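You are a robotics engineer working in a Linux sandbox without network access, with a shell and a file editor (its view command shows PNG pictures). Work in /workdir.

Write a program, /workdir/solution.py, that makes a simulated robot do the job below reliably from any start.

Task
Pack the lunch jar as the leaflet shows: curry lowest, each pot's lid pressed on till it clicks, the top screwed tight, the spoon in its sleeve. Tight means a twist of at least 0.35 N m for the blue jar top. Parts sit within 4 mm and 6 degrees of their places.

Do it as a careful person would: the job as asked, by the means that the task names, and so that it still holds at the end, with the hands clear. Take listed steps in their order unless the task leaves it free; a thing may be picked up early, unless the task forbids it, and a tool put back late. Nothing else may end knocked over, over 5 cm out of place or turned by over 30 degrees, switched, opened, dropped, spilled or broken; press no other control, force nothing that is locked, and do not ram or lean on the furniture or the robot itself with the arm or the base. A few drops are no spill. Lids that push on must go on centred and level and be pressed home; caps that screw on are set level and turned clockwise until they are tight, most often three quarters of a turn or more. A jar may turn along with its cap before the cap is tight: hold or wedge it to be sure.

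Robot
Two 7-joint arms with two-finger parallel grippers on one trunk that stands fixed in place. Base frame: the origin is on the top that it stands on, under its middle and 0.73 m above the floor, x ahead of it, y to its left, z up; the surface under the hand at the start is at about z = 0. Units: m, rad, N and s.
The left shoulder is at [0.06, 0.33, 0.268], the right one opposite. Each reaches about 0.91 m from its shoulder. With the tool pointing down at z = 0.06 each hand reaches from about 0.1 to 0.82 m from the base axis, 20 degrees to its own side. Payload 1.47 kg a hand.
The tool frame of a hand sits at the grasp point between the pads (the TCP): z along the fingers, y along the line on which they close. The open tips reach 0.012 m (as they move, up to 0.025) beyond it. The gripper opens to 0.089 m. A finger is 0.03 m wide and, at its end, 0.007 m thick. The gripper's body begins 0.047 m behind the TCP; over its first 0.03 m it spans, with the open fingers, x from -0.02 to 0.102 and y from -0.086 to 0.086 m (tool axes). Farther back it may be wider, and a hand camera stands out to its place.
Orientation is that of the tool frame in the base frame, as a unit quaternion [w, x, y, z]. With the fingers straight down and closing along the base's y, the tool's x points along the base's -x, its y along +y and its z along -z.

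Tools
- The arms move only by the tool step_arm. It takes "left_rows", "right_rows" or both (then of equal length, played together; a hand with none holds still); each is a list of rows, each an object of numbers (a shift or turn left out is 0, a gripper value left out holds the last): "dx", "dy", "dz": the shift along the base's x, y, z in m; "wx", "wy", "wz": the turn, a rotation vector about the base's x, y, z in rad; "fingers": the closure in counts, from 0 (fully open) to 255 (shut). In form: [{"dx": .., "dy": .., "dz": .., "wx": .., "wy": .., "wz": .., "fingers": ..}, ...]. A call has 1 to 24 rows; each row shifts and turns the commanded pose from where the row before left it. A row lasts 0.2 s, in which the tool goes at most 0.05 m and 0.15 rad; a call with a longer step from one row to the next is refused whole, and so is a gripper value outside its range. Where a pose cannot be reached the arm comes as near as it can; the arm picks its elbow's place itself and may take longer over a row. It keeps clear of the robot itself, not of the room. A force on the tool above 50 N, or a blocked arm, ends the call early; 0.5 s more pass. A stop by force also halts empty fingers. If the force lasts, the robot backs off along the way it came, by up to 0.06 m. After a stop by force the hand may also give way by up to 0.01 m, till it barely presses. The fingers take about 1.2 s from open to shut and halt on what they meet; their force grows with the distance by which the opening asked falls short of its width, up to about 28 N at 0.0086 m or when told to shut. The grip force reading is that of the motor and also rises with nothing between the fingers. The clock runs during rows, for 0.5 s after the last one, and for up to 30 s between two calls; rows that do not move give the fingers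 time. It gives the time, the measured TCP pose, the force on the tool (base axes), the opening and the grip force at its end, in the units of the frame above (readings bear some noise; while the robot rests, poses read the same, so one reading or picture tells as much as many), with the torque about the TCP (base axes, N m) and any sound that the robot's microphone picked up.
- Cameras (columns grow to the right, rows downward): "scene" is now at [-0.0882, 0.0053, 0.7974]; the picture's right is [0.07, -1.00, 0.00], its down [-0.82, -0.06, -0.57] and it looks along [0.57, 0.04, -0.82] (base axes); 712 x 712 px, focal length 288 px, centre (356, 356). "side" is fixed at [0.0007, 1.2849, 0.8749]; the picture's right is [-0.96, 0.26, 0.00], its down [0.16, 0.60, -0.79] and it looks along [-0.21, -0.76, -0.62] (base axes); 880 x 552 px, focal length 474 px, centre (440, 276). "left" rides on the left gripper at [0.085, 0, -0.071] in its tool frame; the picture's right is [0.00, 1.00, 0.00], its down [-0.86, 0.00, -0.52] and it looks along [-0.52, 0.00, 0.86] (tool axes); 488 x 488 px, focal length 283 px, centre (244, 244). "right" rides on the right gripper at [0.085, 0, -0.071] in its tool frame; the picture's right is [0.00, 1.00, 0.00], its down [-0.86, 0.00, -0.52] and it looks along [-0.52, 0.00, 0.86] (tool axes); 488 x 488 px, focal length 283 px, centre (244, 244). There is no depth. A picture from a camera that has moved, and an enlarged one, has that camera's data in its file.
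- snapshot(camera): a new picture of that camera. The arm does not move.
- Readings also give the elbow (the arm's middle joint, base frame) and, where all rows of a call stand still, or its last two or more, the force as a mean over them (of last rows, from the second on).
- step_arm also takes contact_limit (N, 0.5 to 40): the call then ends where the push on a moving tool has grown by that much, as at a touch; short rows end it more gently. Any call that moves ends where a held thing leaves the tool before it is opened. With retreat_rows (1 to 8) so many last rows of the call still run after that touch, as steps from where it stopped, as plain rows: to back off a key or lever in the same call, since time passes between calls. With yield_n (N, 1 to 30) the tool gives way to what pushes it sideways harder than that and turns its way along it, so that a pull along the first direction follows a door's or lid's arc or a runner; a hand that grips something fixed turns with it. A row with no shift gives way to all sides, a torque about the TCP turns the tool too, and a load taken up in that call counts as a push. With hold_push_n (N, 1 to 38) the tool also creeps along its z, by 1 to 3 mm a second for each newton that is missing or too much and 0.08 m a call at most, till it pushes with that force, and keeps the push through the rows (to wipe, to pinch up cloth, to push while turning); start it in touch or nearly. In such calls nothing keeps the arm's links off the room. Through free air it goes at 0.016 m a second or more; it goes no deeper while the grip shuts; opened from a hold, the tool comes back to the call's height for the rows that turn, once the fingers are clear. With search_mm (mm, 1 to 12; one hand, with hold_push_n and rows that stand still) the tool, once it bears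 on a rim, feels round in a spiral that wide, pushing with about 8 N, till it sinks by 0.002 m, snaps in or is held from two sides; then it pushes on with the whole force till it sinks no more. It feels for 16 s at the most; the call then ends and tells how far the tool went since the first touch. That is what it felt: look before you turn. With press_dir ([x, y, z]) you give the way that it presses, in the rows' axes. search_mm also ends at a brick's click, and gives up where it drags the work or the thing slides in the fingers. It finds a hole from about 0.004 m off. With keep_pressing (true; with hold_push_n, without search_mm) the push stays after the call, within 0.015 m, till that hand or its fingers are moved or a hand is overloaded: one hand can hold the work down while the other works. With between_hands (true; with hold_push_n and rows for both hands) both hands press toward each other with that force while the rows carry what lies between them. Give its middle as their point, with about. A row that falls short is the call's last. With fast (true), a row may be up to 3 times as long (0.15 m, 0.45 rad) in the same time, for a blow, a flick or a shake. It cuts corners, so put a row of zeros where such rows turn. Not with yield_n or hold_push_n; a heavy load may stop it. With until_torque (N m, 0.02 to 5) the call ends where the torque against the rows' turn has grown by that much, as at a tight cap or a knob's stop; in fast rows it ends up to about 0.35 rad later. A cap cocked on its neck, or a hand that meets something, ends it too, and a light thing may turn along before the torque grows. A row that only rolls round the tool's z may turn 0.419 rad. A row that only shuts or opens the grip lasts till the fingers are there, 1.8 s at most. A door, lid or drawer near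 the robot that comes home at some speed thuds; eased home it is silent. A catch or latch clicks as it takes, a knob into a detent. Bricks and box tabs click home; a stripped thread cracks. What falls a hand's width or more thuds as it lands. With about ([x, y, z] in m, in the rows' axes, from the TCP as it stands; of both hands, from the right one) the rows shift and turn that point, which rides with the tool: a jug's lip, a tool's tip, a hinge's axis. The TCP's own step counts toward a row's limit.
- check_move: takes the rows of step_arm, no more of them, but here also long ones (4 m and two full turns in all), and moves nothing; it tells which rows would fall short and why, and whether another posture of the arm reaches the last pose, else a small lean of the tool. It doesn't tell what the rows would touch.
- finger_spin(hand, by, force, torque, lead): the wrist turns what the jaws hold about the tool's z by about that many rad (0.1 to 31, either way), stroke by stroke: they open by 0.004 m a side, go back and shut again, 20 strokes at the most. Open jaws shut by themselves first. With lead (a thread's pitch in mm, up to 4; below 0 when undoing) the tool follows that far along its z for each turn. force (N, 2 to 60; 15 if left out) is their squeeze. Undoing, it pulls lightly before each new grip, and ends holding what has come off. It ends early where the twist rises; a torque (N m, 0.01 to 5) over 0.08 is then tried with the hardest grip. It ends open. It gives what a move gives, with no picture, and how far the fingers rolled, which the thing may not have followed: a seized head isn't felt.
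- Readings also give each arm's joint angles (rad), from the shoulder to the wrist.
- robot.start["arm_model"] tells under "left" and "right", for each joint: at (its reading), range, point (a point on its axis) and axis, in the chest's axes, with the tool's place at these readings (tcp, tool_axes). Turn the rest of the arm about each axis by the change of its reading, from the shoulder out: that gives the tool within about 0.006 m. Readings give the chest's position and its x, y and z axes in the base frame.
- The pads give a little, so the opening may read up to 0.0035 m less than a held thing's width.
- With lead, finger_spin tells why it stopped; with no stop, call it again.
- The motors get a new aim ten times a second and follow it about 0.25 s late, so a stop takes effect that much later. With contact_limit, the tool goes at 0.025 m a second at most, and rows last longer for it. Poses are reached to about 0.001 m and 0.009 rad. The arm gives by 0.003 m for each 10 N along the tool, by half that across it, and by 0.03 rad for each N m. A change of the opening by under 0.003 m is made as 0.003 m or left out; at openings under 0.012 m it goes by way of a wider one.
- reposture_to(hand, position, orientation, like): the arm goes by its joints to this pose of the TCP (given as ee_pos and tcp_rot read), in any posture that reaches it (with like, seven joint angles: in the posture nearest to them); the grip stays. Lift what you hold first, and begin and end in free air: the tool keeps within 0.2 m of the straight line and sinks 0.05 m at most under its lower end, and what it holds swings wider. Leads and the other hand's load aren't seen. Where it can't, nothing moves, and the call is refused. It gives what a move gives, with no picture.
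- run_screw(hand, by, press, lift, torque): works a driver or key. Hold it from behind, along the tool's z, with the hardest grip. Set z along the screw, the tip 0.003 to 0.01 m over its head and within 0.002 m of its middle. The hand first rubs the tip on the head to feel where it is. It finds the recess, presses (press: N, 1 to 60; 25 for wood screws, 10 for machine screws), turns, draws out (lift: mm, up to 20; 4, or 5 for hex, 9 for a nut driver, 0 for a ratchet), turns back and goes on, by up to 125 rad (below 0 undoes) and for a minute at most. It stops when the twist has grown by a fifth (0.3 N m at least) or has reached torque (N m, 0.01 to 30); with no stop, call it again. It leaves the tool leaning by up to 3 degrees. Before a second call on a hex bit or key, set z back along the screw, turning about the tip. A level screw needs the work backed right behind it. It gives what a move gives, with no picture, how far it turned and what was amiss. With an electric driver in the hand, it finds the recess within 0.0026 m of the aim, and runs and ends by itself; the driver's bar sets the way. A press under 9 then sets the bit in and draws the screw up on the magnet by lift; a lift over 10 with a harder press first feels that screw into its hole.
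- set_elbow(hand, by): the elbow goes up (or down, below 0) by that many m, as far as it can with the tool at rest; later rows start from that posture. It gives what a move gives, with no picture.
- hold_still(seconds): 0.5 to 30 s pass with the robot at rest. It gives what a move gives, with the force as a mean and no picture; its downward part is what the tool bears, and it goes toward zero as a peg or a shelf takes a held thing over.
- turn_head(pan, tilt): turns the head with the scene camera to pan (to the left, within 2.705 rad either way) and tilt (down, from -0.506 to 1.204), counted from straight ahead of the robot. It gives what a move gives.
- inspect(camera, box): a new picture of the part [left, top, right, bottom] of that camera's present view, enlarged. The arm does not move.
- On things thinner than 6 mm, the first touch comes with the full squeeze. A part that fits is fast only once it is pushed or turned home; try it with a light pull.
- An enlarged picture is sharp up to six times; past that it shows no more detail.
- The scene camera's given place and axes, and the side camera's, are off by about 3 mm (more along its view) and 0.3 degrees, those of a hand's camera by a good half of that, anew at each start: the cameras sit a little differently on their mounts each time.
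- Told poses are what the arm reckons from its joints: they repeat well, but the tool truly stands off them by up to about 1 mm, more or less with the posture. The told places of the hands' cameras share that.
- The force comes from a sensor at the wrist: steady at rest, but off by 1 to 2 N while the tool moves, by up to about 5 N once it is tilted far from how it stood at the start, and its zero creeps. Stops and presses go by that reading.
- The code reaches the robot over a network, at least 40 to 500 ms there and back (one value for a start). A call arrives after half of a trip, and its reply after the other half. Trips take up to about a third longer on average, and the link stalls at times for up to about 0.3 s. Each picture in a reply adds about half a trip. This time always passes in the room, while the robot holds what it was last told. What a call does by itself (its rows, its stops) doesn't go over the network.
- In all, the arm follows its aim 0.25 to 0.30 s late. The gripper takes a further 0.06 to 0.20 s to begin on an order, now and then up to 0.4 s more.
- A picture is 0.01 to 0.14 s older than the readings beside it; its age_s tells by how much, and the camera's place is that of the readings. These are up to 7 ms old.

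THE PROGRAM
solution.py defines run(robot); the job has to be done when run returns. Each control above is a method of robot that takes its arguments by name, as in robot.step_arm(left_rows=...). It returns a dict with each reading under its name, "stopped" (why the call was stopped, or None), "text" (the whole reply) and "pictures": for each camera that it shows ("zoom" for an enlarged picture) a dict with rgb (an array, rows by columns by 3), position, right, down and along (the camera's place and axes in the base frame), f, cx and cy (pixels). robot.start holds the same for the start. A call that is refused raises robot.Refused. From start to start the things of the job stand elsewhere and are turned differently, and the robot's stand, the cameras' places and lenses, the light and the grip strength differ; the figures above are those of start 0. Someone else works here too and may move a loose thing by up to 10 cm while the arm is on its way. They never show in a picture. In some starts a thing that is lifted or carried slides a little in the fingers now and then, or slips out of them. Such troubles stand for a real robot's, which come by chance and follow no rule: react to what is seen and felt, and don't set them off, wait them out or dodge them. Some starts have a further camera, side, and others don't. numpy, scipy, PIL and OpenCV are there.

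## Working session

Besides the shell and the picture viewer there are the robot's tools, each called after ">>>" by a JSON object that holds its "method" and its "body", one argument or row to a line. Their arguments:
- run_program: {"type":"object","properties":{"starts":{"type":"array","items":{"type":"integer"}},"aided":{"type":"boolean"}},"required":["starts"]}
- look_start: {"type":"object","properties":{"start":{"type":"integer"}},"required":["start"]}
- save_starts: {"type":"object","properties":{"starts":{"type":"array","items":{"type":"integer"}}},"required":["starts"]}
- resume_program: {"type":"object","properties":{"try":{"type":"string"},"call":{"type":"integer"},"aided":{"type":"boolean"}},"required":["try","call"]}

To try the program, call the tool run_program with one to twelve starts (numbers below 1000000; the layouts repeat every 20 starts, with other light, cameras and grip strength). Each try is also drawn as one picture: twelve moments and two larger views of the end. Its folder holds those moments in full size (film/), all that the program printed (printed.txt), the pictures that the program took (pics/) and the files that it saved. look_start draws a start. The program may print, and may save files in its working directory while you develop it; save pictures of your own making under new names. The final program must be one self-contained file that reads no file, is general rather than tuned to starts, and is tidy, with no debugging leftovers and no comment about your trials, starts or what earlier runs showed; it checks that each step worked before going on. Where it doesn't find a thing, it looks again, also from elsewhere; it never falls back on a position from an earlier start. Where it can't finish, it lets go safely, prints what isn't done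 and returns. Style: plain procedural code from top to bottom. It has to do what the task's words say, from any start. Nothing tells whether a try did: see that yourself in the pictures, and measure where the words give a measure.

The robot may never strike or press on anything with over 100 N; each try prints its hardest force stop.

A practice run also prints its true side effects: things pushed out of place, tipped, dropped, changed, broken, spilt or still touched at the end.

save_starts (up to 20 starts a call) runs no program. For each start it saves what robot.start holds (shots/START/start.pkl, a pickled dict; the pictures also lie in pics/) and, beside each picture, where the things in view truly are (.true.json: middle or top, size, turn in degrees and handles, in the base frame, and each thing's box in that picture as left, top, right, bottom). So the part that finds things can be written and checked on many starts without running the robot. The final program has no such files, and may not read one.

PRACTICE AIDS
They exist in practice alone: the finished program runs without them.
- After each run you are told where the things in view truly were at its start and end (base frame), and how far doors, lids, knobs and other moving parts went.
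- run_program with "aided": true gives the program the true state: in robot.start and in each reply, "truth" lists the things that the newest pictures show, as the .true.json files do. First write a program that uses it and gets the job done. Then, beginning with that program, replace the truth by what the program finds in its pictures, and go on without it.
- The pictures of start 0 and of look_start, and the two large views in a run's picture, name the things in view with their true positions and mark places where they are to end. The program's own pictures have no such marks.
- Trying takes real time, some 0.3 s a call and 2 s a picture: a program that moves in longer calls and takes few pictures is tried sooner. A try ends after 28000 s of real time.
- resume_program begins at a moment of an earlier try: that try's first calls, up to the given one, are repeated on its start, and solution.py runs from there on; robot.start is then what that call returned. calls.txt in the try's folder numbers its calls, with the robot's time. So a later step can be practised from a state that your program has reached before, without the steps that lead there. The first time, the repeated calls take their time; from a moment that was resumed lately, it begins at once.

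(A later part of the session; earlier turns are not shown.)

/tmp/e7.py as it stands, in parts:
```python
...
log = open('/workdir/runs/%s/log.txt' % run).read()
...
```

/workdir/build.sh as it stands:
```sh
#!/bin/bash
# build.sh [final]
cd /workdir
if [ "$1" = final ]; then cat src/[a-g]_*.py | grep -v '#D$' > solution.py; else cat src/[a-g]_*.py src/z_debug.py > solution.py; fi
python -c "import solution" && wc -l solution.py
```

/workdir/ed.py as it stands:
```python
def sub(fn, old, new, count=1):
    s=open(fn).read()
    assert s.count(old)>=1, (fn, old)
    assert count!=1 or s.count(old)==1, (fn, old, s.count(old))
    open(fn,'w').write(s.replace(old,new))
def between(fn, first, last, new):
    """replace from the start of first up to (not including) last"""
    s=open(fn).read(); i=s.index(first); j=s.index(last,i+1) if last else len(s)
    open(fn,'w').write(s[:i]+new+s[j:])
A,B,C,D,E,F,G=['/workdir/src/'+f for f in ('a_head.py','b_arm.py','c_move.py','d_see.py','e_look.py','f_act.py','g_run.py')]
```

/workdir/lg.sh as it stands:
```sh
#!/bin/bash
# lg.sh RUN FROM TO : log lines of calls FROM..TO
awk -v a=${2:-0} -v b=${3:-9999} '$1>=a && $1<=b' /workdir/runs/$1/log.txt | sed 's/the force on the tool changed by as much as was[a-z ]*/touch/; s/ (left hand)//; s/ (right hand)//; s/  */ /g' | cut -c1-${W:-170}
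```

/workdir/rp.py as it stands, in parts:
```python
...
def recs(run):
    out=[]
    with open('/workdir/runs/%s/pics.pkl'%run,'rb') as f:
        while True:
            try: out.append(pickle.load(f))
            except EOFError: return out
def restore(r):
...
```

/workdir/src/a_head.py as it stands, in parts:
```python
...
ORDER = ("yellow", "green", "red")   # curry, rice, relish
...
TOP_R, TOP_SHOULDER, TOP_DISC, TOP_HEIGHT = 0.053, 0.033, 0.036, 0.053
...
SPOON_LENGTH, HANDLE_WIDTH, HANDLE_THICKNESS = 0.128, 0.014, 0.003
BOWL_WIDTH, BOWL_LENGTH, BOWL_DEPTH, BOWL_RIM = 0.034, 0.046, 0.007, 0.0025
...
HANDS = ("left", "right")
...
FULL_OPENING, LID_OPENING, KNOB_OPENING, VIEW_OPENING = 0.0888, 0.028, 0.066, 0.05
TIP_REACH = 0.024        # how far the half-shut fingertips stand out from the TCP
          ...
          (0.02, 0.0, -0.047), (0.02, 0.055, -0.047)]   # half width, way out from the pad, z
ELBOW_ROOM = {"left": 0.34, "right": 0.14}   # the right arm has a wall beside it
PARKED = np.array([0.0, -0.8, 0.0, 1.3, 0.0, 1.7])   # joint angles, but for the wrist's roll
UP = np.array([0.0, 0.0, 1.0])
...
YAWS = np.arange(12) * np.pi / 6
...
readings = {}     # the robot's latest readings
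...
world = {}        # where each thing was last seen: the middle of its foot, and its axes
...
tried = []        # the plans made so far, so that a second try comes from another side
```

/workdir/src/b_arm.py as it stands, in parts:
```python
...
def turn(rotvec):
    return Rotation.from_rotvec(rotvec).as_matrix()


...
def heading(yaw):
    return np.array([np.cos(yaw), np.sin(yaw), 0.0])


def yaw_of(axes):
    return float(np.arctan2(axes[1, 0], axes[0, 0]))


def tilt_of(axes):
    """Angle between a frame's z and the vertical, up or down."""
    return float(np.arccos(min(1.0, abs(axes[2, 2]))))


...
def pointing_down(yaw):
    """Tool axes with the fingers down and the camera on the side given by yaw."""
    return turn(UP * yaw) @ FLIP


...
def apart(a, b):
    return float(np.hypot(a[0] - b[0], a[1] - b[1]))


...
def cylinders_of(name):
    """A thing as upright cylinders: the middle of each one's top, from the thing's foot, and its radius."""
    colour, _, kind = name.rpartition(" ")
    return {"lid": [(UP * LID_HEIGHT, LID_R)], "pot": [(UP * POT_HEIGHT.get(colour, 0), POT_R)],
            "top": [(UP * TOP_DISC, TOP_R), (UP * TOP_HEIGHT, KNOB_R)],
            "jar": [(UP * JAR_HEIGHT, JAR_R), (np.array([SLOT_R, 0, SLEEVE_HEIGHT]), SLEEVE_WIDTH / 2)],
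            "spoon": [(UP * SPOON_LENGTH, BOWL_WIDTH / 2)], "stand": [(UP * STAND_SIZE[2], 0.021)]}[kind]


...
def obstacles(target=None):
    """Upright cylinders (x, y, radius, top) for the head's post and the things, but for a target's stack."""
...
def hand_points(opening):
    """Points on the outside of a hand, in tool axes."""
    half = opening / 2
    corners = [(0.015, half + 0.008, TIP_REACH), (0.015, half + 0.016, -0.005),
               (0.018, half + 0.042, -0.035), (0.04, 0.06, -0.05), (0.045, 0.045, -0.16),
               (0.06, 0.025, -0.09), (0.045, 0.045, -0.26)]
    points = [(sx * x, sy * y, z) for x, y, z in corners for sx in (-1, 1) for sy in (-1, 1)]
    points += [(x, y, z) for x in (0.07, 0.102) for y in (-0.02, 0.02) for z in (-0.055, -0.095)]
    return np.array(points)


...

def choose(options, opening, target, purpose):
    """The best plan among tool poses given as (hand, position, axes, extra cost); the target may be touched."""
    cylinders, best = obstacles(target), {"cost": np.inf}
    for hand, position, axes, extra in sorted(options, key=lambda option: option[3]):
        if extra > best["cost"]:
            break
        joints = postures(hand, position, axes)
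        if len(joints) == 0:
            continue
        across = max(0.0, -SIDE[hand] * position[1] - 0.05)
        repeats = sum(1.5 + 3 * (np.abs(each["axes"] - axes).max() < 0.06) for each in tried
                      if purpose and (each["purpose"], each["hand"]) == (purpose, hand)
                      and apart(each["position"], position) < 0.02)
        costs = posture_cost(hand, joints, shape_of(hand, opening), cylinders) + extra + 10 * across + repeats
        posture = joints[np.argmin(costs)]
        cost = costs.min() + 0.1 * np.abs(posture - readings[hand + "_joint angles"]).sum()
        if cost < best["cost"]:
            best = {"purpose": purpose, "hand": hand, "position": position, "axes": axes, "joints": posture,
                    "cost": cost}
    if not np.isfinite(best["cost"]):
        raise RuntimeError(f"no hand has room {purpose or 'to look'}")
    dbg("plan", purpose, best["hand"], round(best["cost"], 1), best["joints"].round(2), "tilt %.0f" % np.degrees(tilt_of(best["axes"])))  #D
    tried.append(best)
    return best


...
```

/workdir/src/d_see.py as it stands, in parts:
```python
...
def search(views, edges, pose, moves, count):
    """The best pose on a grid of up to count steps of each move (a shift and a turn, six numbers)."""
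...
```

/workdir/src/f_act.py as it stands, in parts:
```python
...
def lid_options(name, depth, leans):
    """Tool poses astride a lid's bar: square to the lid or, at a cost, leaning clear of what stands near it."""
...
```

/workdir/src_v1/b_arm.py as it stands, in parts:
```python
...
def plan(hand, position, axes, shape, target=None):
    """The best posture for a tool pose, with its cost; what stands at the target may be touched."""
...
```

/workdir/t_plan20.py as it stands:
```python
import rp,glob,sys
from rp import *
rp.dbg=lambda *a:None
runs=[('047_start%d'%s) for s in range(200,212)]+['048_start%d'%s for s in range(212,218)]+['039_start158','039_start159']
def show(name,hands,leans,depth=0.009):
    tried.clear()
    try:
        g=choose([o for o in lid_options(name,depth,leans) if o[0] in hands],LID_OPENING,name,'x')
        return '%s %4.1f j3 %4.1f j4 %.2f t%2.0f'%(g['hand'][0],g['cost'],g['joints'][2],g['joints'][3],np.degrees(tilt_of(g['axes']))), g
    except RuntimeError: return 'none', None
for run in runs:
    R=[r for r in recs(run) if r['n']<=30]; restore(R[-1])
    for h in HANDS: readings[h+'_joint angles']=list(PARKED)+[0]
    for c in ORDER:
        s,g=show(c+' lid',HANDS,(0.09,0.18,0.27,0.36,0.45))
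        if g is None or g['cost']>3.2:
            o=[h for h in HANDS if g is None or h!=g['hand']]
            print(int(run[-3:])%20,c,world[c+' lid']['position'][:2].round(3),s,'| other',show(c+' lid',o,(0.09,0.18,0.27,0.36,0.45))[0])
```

```bash
cd /workdir && n=$(grep "hand was stopped" runs/051_start228/log.txt | head -1| awk '{print $1}'); W=170 ./lg.sh 051_start228 $((n-22)) $((n+105)) | grep -v -E "found (top|jar|green|yellow)|TROUBLE the (left|right)" | head -60; echo; n=$(grep "was refused" runs/051_start238/log.txt | head -1| awk '{print $1}'); W=170 ./lg.sh 051_start238 $((n-8)) $((n+12)) | grep -v -E "found (top|jar|green|red)"
```

```text
122 232s load green lid 0.88 [-0.7 -0.4 31.1] tilt [0.4 0.2] w 0.0141 
122 232s measure jar [0.3156 0.0003 0.012 ] yaw 0.0 tilt 0.0 score 0.65 moved [0. 0. 0.] 
124 240s step_arm ['stopped in row 9: touch'] [0.3153, 0.0008, 0.1217] [0.5, 0.1, -3.0] 0.0141
124 240s pot short 0.0026 [0.3153 0.0008 0.1217]
126 244s plan to lift the red lid left 3.0 [ 1.26 0.84 0. 1.34 -0. 0.95 -0.18] tilt 0
129 249s measure red lid [ 0.2604 -0.2923 0.0108] yaw -81.3 tilt 1.6 score 1.10 moved [ 2.6 1.2 -1.2] 
132 255s measure red lid [ 0.2595 -0.2942 0.0117] yaw -60.2 tilt 10.9 score 0.11 moved [-0.9 -2. 0.8] 
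132 255s TROUBLE the red lid is not where it was
138 264s found red lid [ 0.3429 -0.271 0.012 ] yaw -87.1 tilt 0.8 score 1.03 
138 264s found red pot [ 0.2867 -0.1677 0.012 ] yaw 0.0 tilt 0.0 score 0.84 
138 264s plan to lift the red lid right 4.1 [ 0.21 -0.18 0. 2.89 -0. 0.43 1.73] tilt 0
141 271s measure red lid [ 0.3446 -0.2696 0.0108] yaw -87.3 tilt 2.1 score 1.16 moved [ 1.7 1.4 -1.2] 
143 278s step_arm ['stopped in row 5: touch'] [0.3451, -0.2706, 0.0951] [-0.8, 0.6, 1.7] 0.028
149 285s found red lid [ 0.3427 -0.2709 0.012 ] yaw -87.2 tilt 1.5 score 1.04 
149 285s found red pot [ 0.2869 -0.1676 0.012 ] yaw 0.0 tilt 0.0 score 0.84 
149 285s plan to lift the red lid right 5.8 [ 0.21 -0.18 0. 2.89 -0. 0.43 -1.41] tilt 0
152 294s measure red lid [ 0.3444 -0.2713 0.0113] yaw -86.9 tilt 0.9 score 1.10 moved [ 1.8 -0.4 -0.7] 
154 300s step_arm ['stopped in row 5: touch'] [0.3445, -0.2708, 0.0948] [-0.3, 0.5, 1.4] 0.028
160 308s found red lid [ 0.3427 -0.2709 0.012 ] yaw -87.4 tilt 1.7 score 1.04 
160 308s found red pot [ 0.287 -0.1676 0.012 ] yaw 0.0 tilt 0.0 score 0.84 
160 308s plan to lift the red lid left 6.0 [ 1.13 0.88 0. 1.27 -0. 0.98 -0.39] tilt 0
163 317s measure red lid [ 0.3452 -0.2696 0.0108] yaw -87.2 tilt 1.4 score 1.14 moved [ 2.5 1.3 -1.2] 
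165 324s step_arm ['stopped in row 5: touch'] [0.3452, -0.271, 0.0949] [-0.1, 0.0, -0.5] 0.028
171 332s found red lid [ 0.3426 -0.2709 0.012 ] yaw -87.4 tilt 1.6 score 1.04 
171 332s found red pot [ 0.2869 -0.1676 0.012 ] yaw 0.0 tilt 0.0 score 0.84 
171 332s plan to lift the red lid left 7.9 [ 1.13 0.88 0. 1.27 -0. 0.98 2.75] tilt 0
174 340s measure red lid [ 0.3457 -0.2702 0.0119] yaw -87.6 tilt 0.6 score 1.09 moved [ 3.1 0.7 -0.1] 
176 347s step_arm ['stopped in row 5: touch'] [0.3458, -0.2705, 0.0945] [0.1, -0.3, -0.2] 0.028
182 355s found red lid [ 0.3428 -0.2709 0.012 ] yaw -87.2 tilt 1.5 score 1.03 
182 355s found red pot [ 0.287 -0.1676 0.012 ] yaw 0.0 tilt 0.0 score 0.84 
182 355s plan to lift the red lid right 10.0 [ 0.21 -0.18 0. 2.89 -0. 0.43 -1.41] tilt 0
185 363s measure red lid [ 0.3448 -0.2714 0.0114] yaw -87.1 tilt 1.1 score 1.11 moved [ 2. -0.5 -0.6] 
187 369s step_arm ['stopped in row 4: touch'] [0.3454, -0.2708, 0.0952] [-0.5, 0.0, 1.3] 0.028
193 376s found red lid [ 0.3425 -0.271 0.012 ] yaw -87.4 tilt 2.0 score 1.03 
193 376s found red pot [ 0.2869 -0.1675 0.012 ] yaw 0.0 tilt 0.0 score 0.84 
193 376s plan to lift the red lid right 11.9 [ 0.21 -0.18 0. 2.89 -0. 0.43 1.73] tilt 0
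196 386s measure red lid [ 0.3445 -0.2696 0.0105] yaw -86.8 tilt 1.8 score 1.18 moved [ 2. 1.4 -1.5] 
198 392s step_arm ['stopped in row 5: touch'] [0.3447, -0.2699, 0.0849] [-0.9, 1.0, 0.7] 0.028
204 401s found red lid [ 0.3427 -0.271 0.012 ] yaw -87.4 tilt 1.7 score 1.04 
204 401s found red pot [ 0.287 -0.1676 0.012 ] yaw 0.0 tilt 0.0 score 0.84 
204 401s plan to lift the red lid left 12.2 [ 1.13 0.88 0. 1.27 -0. 0.98 2.75] tilt 0
207 408s measure red lid [ 0.3455 -0.2704 0.0115] yaw -87.9 tilt 0.2 score 1.09 moved [ 2.9 0.6 -0.5] 
209 415s step_arm ['stopped in row 5: touch'] [0.3448, -0.2707, 0.0874] [-1.9, 0.8, 1.2] 0.028
215 423s found red lid [ 0.3425 -0.271 0.012 ] yaw -87.5 tilt 2.0 score 1.03 
215 423s found red pot [ 0.2869 -0.1675 0.012 ] yaw 0.0 tilt 0.0 score 0.84 
215 423s plan to lift the red lid left 13.7 [ 1.13 0.88 0. 1.27 -0. 0.98 -0.4 ] tilt 0
218 431s measure red lid [ 0.3456 -0.2696 0.0111] yaw -87.0 tilt 1.4 score 1.15 moved [ 3.1 1.5 -0.9] 
220 438s step_arm ['stopped in row 5: touch'] [0.3449, -0.2715, 0.0881] [-0.7, -0.2, 1.0] 0.028
226 446s found red lid [ 0.3426 -0.271 0.012 ] yaw -87.2 tilt 1.7 score 1.03 
226 446s found red pot [ 0.2869 -0.1674 0.012 ] yaw 0.0 tilt 0.0 score 0.84 
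226 446s plan to lift the red lid right 13.7 [ 0.21 -0.24 0. 2.97 -0.05 0.32 1.77] tilt 5
229 454s measure red lid [ 0.3442 -0.27 0.0113] yaw -87.0 tilt 1.5 score 1.15 moved [ 1.7 1. -0.7] 
232 461s measure red lid [ 0.3444 -0.2704 0.0119] yaw -87.2 tilt 0.6 score 0.98 moved [ 0.2 -0.3 0.7] 
236 470s weight 0.72
237 470s load red lid 0.71 [ 1. 0.7 30.1] tilt [ 0.6 -5.2] w 0.0144 
237 470s plan to place the red lid right 0.5 [ 0.61 -0.23 0. 2.83 0.03 0.63 -1.51] tilt 5
240 478s load red lid 0.87 [ 0.5 0.6 29.9] tilt [ 0.2 -4.8] w 0.0144 
240 478s measure red pot [ 0.289 -0.1684 0.012 ] yaw 0.0 tilt 0.0 score 0.80 moved [ 2.1 -1. 0. ] 
243 486s load red lid 0.88 [ 0.6 0.5 29.9] tilt [ 0.4 -4.6] w 0.0144 
243 486s measure red pot [ 0.2887 -0.1682 0.012 ] yaw 0.0 tilt 0.0 score 0.58 moved [-0.4 0.2 0. ] 

96 198s measure green lid [0.4103 0.2665 0.0121] yaw -12.2 tilt 0.0 score 1.14 moved [-0.9 0.1 1.5] 
100 207s weight 0.42
101 207s load green lid 0.80 [ 1.1 0.8 28.7] tilt [0.3 0.3] w 0.014 
101 207s plan to place the green lid left 0.6 [ 0.71 0.05 0. 2.51 -0.01 0.58 2.29] tilt 0
102 211s REFUSED reposture_to it found no way there; nothing moved
102 211s REFUSED reposture_to it found no way there; nothing moved
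102 211s REFUSED reposture_to it found no way there; nothing moved
102 211s TROUBLE reposture_to was refused: it found no way there; nothing moved
105 213s plan to place the green lid left 2.2 [ 0.71 0.05 0. 2.52 -0.01 0.57 1.77] tilt 0
108 221s load green lid 0.87 [ 2.2 0.6 28.8] tilt [0.3 0.4] w 0.014 
108 221s measure green pot [0.3656 0.0753 0.012 ] yaw 0.0 tilt 0.0 score 0.81 moved [2.8 0.8 0. ] 
111 232s load green lid 0.96 [ 2.4 0.6 28.8] tilt [0.3 0.2] w 0.014 
111 232s measure green pot [0.3656 0.0754 0.012 ] yaw 0.0 tilt 0.0 score 0.56 moved [0. 0.1 0. ] 
112 236s step_arm ['stopped in row 11: touch'] [0.3651, 0.0728, 0.0754] [0.3, -0.2, -0.5] 0.014
112 236s lid short 0.0086
113 255s felt : [-0.001, -0.0026, 0.0001]
```

```bash
cd /workdir && python - <<'EOF'
from ed import *
sub(B,'"spoon": [(UP * SPOON_LENGTH, BOWL_WIDTH / 2)], "stand"','"spoon": [(UP * SPOON_LENGTH, SPOON_ROOM)], "stand"')
sub(A,'ELBOW_ROOM =','''SPOON_ROOM = 0.03        # the berth given to the spoon's bowl, which is slim enough to pass between a hand's corners
ELBOW_ROOM =''')
sub(B,'''        repeats = sum(1.5 + 3 * (np.abs(each["axes"] - axes).max() < 0.06) for each in tried
                      if purpose and (each["purpose"], each["hand"]) == (purpose, hand)
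                      and apart(each["position"], position) < 0.02)
''','''        repeats = sum(likeness(each, hand, axes) for each in tried
                      if purpose and each["purpose"] == purpose and apart(each["position"], position) < 0.02)
''')
sub(B,'''def choose(''','''def likeness(plan, hand, axes):
    """The cost of doing as an earlier plan did: with the same hand, the same lean, or both and the same roll."""
    same = np.abs(plan["axes"] - axes).max(0) < 0.06
    return 1.5 * same[2] + (plan["hand"] == hand) * (1.5 + 3 * same.all())


def choose(''')
EOF
./build.sh; python t_plan20.py | cut -c1-90; cat > t_228.py <<'EOF'
import rp
from rp import *
R=[r for r in recs('051_start228') if r['n']<=152]; restore(R[-1]); tried.clear()
print(world['red lid']['position'],world['spoon']['position'])
for k in range(4):
    g=choose(lid_options('red lid',0.009,(0.09,0.18,0.27,0.36,0.45)),LID_OPENING,'red lid','x'); print(g['axes'][:,2])
EOF
python t_228.py; grep -n '"spoon"' src/b_arm.py src/c_move.py; grep -n 'outline(' src/*.py
```

```text
1539 solution.py
1 red [ 0.265 -0.348] l  9.2 j3  0.2 j4 0.90 t 5 | other r 11.5 j3  0.4 j4 3.09 t10
2 red [ 0.207 -0.22 ] l 11.5 j3  0.4 j4 1.85 t 5 | other r 14.8 j3  0.4 j4 3.09 t31
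4 red [ 0.24  -0.253] l  5.2 j3  0.2 j4 1.61 t 0 | other r  5.9 j3  0.4 j4 3.11 t 5
6 red [ 0.323 -0.367] r  7.5 j3  0.4 j4 3.03 t 5 | other l 15.6 j3  0.0 j4 0.91 t10
9 yellow [0.202 0.408] l 12.5 j3  0.0 j4 3.06 t15 | other r 13.9 j3  0.2 j4 1.04 t21
9 red [ 0.272 -0.184] r  4.8 j3  0.0 j4 2.99 t 0 | other l  5.0 j3  0.0 j4 1.88 t 0
10 red [ 0.219 -0.299] l 18.2 j3  0.2 j4 1.87 t21 | other r 39.2 j3  1.0 j4 3.11 t10
11 yellow [0.266 0.34 ] r  4.2 j3  0.2 j4 0.94 t 0 | other l  4.3 j3 -0.4 j4 3.09 t 5
11 red [ 0.211 -0.213] l  7.4 j3  0.4 j4 1.95 t 7 | other r 11.0 j3  0.4 j4 3.08 t10
12 yellow [0.21  0.308] r  8.6 j3  0.2 j4 1.17 t 5 | other l 12.2 j3  0.4 j4 3.08 t21
12 red [ 0.254 -0.313] l  4.6 j3  0.2 j4 1.22 t 0 | other r  8.0 j3  0.2 j4 3.12 t 5
13 yellow [0.221 0.278] r  3.3 j3  0.2 j4 1.50 t 0 | other l  9.5 j3  0.2 j4 3.12 t10
14 yellow [0.222 0.306] r  5.3 j3  0.2 j4 1.32 t 0 | other l  9.4 j3 -0.4 j4 3.11 t15
14 red [ 0.195 -0.276] l  8.7 j3  0.2 j4 1.60 t 5 | other r  8.7 j3  0.0 j4 3.11 t15
15 yellow [0.206 0.192] r  6.2 j3  0.6 j4 2.06 t18 | other l  8.8 j3 -0.4 j4 3.06 t24
15 red [ 0.251 -0.36 ] l  5.8 j3  0.2 j4 1.00 t 5 | other r  5.9 j3 -0.4 j4 3.12 t 5
17 red [ 0.186 -0.245] l 12.6 j3  0.2 j4 1.83 t10 | other r 12.8 j3  0.2 j4 3.09 t15
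19 red [ 0.274 -0.364] r  4.1 j3  0.2 j4 3.06 t 5 | other l  7.0 j3  0.2 j4 0.91 t 5
[ 0.3427 -0.2709  0.012 ] [ 0.4112 -0.2671  0.012 ]
plan x right 15.8 [ 0.38 -0.29 -0.4   3.06 -0.89  0.12 -0.77] tilt 15
[ 0.2664  0.0131 -0.9638]
plan x left 18.1 [ 1.21  0.81  0.    1.43 -0.35  0.85 -0.09] tilt 15
[ 0.2664  0.0131 -0.9638]
plan x right 19.6 [ 0.08 -0.23 -0.2   3.01 -1.54 -0.02 -0.2 ] tilt 21
[ 0.3519  0.0173 -0.9359]
plan x right 22.2 [ 0.38 -0.29 -0.4   3.06 -0.89  0.12  2.37] tilt 15
[ 0.2664  0.0131 -0.9638]
src/b_arm.py:111:            "spoon": [(UP * SPOON_LENGTH, SPOON_ROOM)], "stand": [(UP * STAND_SIZE[2], 0.021)]}[kind]
src/b_arm.py:197:def outline(name):
src/b_arm.py:209:    return held["position"] + outline(held["name"]) @ held["axes"].T
src/e_look.py:256:        hide(view, world["top"]["position"] + np.vstack([outline("top"), outline("top") - UP * TOP_SEAT]))
src/f_act.py:133:            hide(view, world[cover]["position"] + outline(cover)[:16])
src/run_collect.py:1:def outline(name,t): return [(t['p'],t['r'])]
```

```bash
cd /workdir && python - <<'EOF'
from ed import *
sub(B,'"spoon": [(UP * SPOON_LENGTH, SPOON_ROOM)], "stand"','"spoon": [(UP * SPOON_LENGTH, BOWL_WIDTH / 2)], "stand"')
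between(A,'SPOON_ROOM =','ELBOW_ROOM =','')
sub(B,'''    points += [(x, y, z) for x in (0.07, 0.102)''','''    points += [(0.0, sy * (half + 0.044), -0.04) for sy in (-1, 1)]
    points += [(x, y, z) for x in (0.07, 0.102)''')
EOF
./build.sh; python t_plan20.py | cut -c1-90; python t_228.py
```

```text
1539 solution.py
1 red [ 0.265 -0.348] r  7.2 j3  0.4 j4 3.08 t 5 | other l  8.2 j3  0.2 j4 1.10 t 5
2 red [ 0.207 -0.22 ] l 11.5 j3  0.4 j4 1.85 t 5 | other r 14.8 j3  0.4 j4 3.09 t31
4 red [ 0.24  -0.253] l  4.5 j3  0.2 j4 1.61 t 0 | other r  5.9 j3  0.4 j4 3.11 t 5
6 red [ 0.323 -0.367] r  4.4 j3  0.4 j4 2.96 t 0 | other l 13.6 j3  0.0 j4 0.97 t10
9 yellow [0.202 0.408] l 12.5 j3  0.0 j4 3.06 t15 | other r 13.9 j3  0.2 j4 1.04 t21
10 red [ 0.219 -0.299] l 18.2 j3  0.2 j4 1.87 t21 | other r 39.2 j3  1.0 j4 3.11 t10
11 yellow [0.266 0.34 ] r  4.2 j3  0.2 j4 0.94 t 0 | other l  4.3 j3 -0.4 j4 3.09 t 5
11 red [ 0.211 -0.213] l  7.4 j3  0.4 j4 1.95 t 7 | other r 11.0 j3  0.4 j4 3.08 t10
12 yellow [0.21  0.308] r  8.6 j3  0.2 j4 1.17 t 5 | other l 12.2 j3  0.4 j4 3.08 t21
13 yellow [0.221 0.278] r  3.3 j3  0.2 j4 1.50 t 0 | other l  9.5 j3  0.2 j4 3.12 t10
14 yellow [0.222 0.306] r  5.3 j3  0.2 j4 1.32 t 0 | other l  9.4 j3 -0.4 j4 3.11 t15
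14 red [ 0.195 -0.276] l  8.7 j3  0.2 j4 1.60 t 5 | other r  8.7 j3  0.0 j4 3.11 t15
15 yellow [0.206 0.192] r  6.2 j3  0.6 j4 2.06 t18 | other l  8.8 j3 -0.4 j4 3.06 t24
15 red [ 0.251 -0.36 ] l  5.8 j3  0.2 j4 1.00 t 5 | other r  5.9 j3 -0.4 j4 3.12 t 5
17 red [ 0.186 -0.245] l 12.6 j3  0.2 j4 1.83 t10 | other r 12.8 j3  0.2 j4 3.09 t15
19 red [ 0.274 -0.364] r  4.1 j3  0.2 j4 3.06 t 5 | other l  7.0 j3  0.2 j4 0.91 t 5
[ 0.3427 -0.2709  0.012 ] [ 0.4112 -0.2671  0.012 ]
plan x right 11.9 [ 0.47 -0.28 -0.4   3.03 -0.53  0.23 -1.03] tilt 10
[ 0.1788  0.0088 -0.9838]
plan x left 14.4 [ 1.19  0.97  0.    1.11 -0.18  1.15 -0.25] tilt 10
[ 0.1202  0.1326 -0.9838]
plan x right 15.2 [ 0.47 -0.28 -0.4   3.03 -0.53  0.23  2.11] tilt 10
[ 0.1788  0.0088 -0.9838]
plan x left 17.1 [ 1.21  0.81  0.    1.43 -0.35  0.85 -0.09] tilt 15
[ 0.2664  0.0131 -0.9638]
```

```bash
cd /workdir && cat > st_move.py <<'EOF'
import glob,re,numpy as np
for f in sorted(glob.glob('runs/0[3-9]*/log.txt')):
    L=open(f).read().split('\n')
    for i,l in enumerate(L):
        m=re.search(r'TROUBLE the (.*) is not where',l)
        if m and 'LET FALL' not in ''.join(L[:i]):
            nm=m[1]; g=lambda x: np.array(re.search(r'\[(.*?)\]',x)[1].split(),float)[:2]
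            a=[x for x in L[:i] if 'found '+nm in x]; b=[x for x in L[i:] if 'found '+nm in x]
            if a and b and np.linalg.norm(g(a[-1])-g(b[0]))>.004: print(f[5:17],nm,g(a[-1]).round(2),g(b[0]).round(2),'%.0f mm'%(1000*np.linalg.norm(g(a[-1])-g(b[0]))),'call',l.split()[0])
EOF
python st_move.py
```

```text
034_start118 yellow lid [0.26 0.27] [0.25 0.19] 73 mm call 28
038_start140 green lid [0.37 0.27] [0.31 0.24] 66 mm call 83
038_start142 yellow lid [0.24 0.29] [0.31 0.29] 74 mm call 31
038_start146 green lid [0.4  0.23] [0.35 0.17] 75 mm call 84
039_start153 red lid [ 0.23 -0.23] [ 0.29 -0.2 ] 64 mm call 136
039_start154 yellow lid [0.22 0.31] [0.26 0.25] 72 mm call 28
039_start157 green lid [0.4  0.31] [0.37 0.24] 77 mm call 102
039_start157 red lid [0.25 0.04] [ 0.46 -0.25] 356 mm call 210
039_start157 red lid [0.27 0.05] [0.25 0.04] 28 mm call 218
039_start157 red lid [0.25 0.04] [ 0.42 -0.28] 364 mm call 238
039_start157 red lid [0.27 0.06] [0.25 0.04] 32 mm call 246
045_start174 top [ 0.39 -0.18] [ 0.35 -0.11] 79 mm call 216
045_start175 yellow lid [0.2  0.19] [0.12 0.21] 89 mm call 29
047_start201 top [ 0.39 -0.2 ] [ 0.33 -0.19] 61 mm call 190
047_start207 green lid [0.43 0.25] [0.4  0.19] 70 mm call 81
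048_start234 green lid [0.36 0.25] [0.3  0.24] 61 mm call 84
051_start221 red lid [ 0.27 -0.35] [ 0.28 -0.29] 58 mm call 166
051_start222 green lid [0.45 0.28] [0.39 0.33] 81 mm call 86
051_start228 red lid [ 0.26 -0.3 ] [ 0.34 -0.27] 87 mm call 132
051_start230 yellow lid [0.28 0.22] [0.34 0.2 ] 63 mm call 27
051_start235 top [ 0.45 -0.12] [ 0.41 -0.21] 92 mm call 215
051_start238 yellow lid [0.26 0.26] [0.27 0.17] 96 mm call 29
051_start239 yellow lid [0.26 0.23] [0.31 0.18] 71 mm call 27
051_start252 yellow lid [0.21 0.31] [0.25 0.26] 63 mm call 29
```

```bash
cd /workdir && cat > t_cover.py <<'EOF'
import rp,glob,sys
from rp import *
rp.dbg=lambda *a:None
rng=np.random.default_rng(int(sys.argv[1]))
runs=[('047_start%d'%s) for s in range(200,212)]+['048_start%d'%s for s in range(212,218)]+['039_start158','039_start159']
n=0;bad=[];costs=[]
for run in runs:
    R=[r for r in recs(run) if r['n']<=24]
    for name,gone in (('yellow lid',()),('green lid',('yellow',)),('red lid',('yellow','green')),('top',ORDER)):
      for k in range(2):
        restore(R[-1]); tried.clear()
        for h in HANDS: readings[h+'_joint angles']=list(PARKED)+[0]
        for c in gone: del world[c+' lid'],world[c+' pot']
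        p0=world[name]['position']; r=cylinders_of(name)[0][1]
        for _ in range(200):
            p=p0+rng.uniform(.06,.1)*heading(rng.uniform(0,7))
            ob=np.vstack([obstacles(name),[(0.06,.33,.075,1),(0.06,-.33,.075,1)]])
            if (np.hypot(ob[:,0]-p[0],ob[:,1]-p[1])-ob[:,2]-r).min()>0.005 and p[0]+r<world['board']['back']: break
        else: continue
        world[name]={'position':p,'axes':turn(UP*(yaw_of(world[name]['axes'])+rng.uniform(-.3,.3)))}
        n+=1
        try:
            if name=='top': g=choose([(h,p+UP*(TOP_DISC+TIP_REACH),pointing_down(y),0) for h in HANDS for y in YAWS],KNOB_OPENING,'top','x')
            else: g=choose(lid_options(name,0.009,(0.09,0.18,0.27,0.36,0.45)),LID_OPENING,name,'x')
            costs.append(g['cost'])
            if g['cost']>19: print('  dear',int(run[-3:])%20,name,p[:2].round(3),g['hand'],round(g['cost']),g['joints'][2:4].round(2),round(np.degrees(tilt_of(g['axes']))))
        except RuntimeError:
            near=min((apart(p,t['position']),k) for k,t in world.items() if k not in (name,'board'))
            print('NONE',int(run[-3:])%20,name,p[:2].round(3),near[1],round(near[0],3))
print(n,np.percentile(costs,[50,90,99]).round(1))
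EOF
(timeout 560 python t_cover.py 1 > c1.txt &  timeout 560 python t_cover.py 2 > c2.txt; wait); cat c1.txt c2.txt; grep -n -A3 "yellow lid is not where" runs/045_start175/log.txt | head -3; grep "plan to lift the yellow lid" runs/045_start175/log.txt
```

```text
  dear 14 red lid [ 0.185 -0.347] right 22 [-0.2   3.09] 21
160 [ 1.4  9.4 18. ]
  dear 17 yellow lid [0.158 0.247] left 20 [0.2  3.11] 21
160 [ 1.5  8.4 17.9]
19:29 51s TROUBLE the yellow lid is not where it was
20-35 58s found top [ 0.4525 -0.1227  0.012 ] yaw 0.0 tilt 0.0 score 1.04 | err [ 0.5  1.3 -0.5] true yaw -168 tilt 0
21-35 58s found jar [ 0.3147 -0.0426  0.012 ] yaw 0.0 tilt 0.0 score 0.76 | err [0.9 0.4 0. ] true yaw -88 tilt 0
21 36s plan to lift the yellow lid right 6.7 [ 0.82  0.53  0.6   2.06 -1.01  0.7   0.74] tilt 20
35 58s plan to lift the yellow lid left 11.8 [ 1.98 -0.96 -1.    3.12 -0.91  1.23  0.24] tilt 15
```

```bash
cd /workdir && ls && cat build.sh && wc -l src/*.py solution.py && ls runs 2>/dev/null | tail -5
```

```text
build.sh
c1.txt
c2.txt
data.py
dev.py
ed.py
jarviews.pkl
lg.sh
lib0.py
mont.py
o.png
p1.py
p2.py
p3.py
pb1.py
pb2.py
pb3.py
pics
probe.py
rp.py
runs
shots
show.py
slides.py
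solution.py
src
src_v1
st_fold.py
st_move.py
st_slip.py
st_top.py
start0
stats.py
t1.py
t10.py
t11.py
t12.py
t13.py
t14.py
t15.py
t16.py
t17.py
t18.py
t19.py
t2.py
t20.py
t21.py
t22.py
t23.py
t24.py
t25.py
t26.py
t27.py
t28.py
t29.py
t3.py
t30.py
t31.py
t32.py
t33.py
t34.py
t4.py
t5.py
t6.py
t7.py
t8.py
t9.py
t_228.py
t_cal.py
t_cover.py
t_fl.py
t_mem.py
t_plan.py
t_plan2.py
t_plan20.py
t_str.py
t_str2.py
tail_drop.py
tail_slip.py
tail_trouble.py
tmp1.png
vt.py
#!/bin/bash
# build.sh [final]
cd /workdir
if [ "$1" = final ]; then cat src/[a-g]_*.py | grep -v '#D$' > solution.py; else cat src/[a-g]_*.py src/z_debug.py > solution.py; fi
python -c "import solution" && wc -l solution.py
    73 src/a_head.py
   283 src/b_arm.py
   138 src/c_move.py
   235 src/d_see.py
   263 src/e_look.py
   452 src/f_act.py
    56 src/g_run.py
    53 src/run_collect.py
    39 src/z_debug.py
  1539 solution.py
  3131 total
051_start238
051_start239
051_start252
051_start254
051_start257
```

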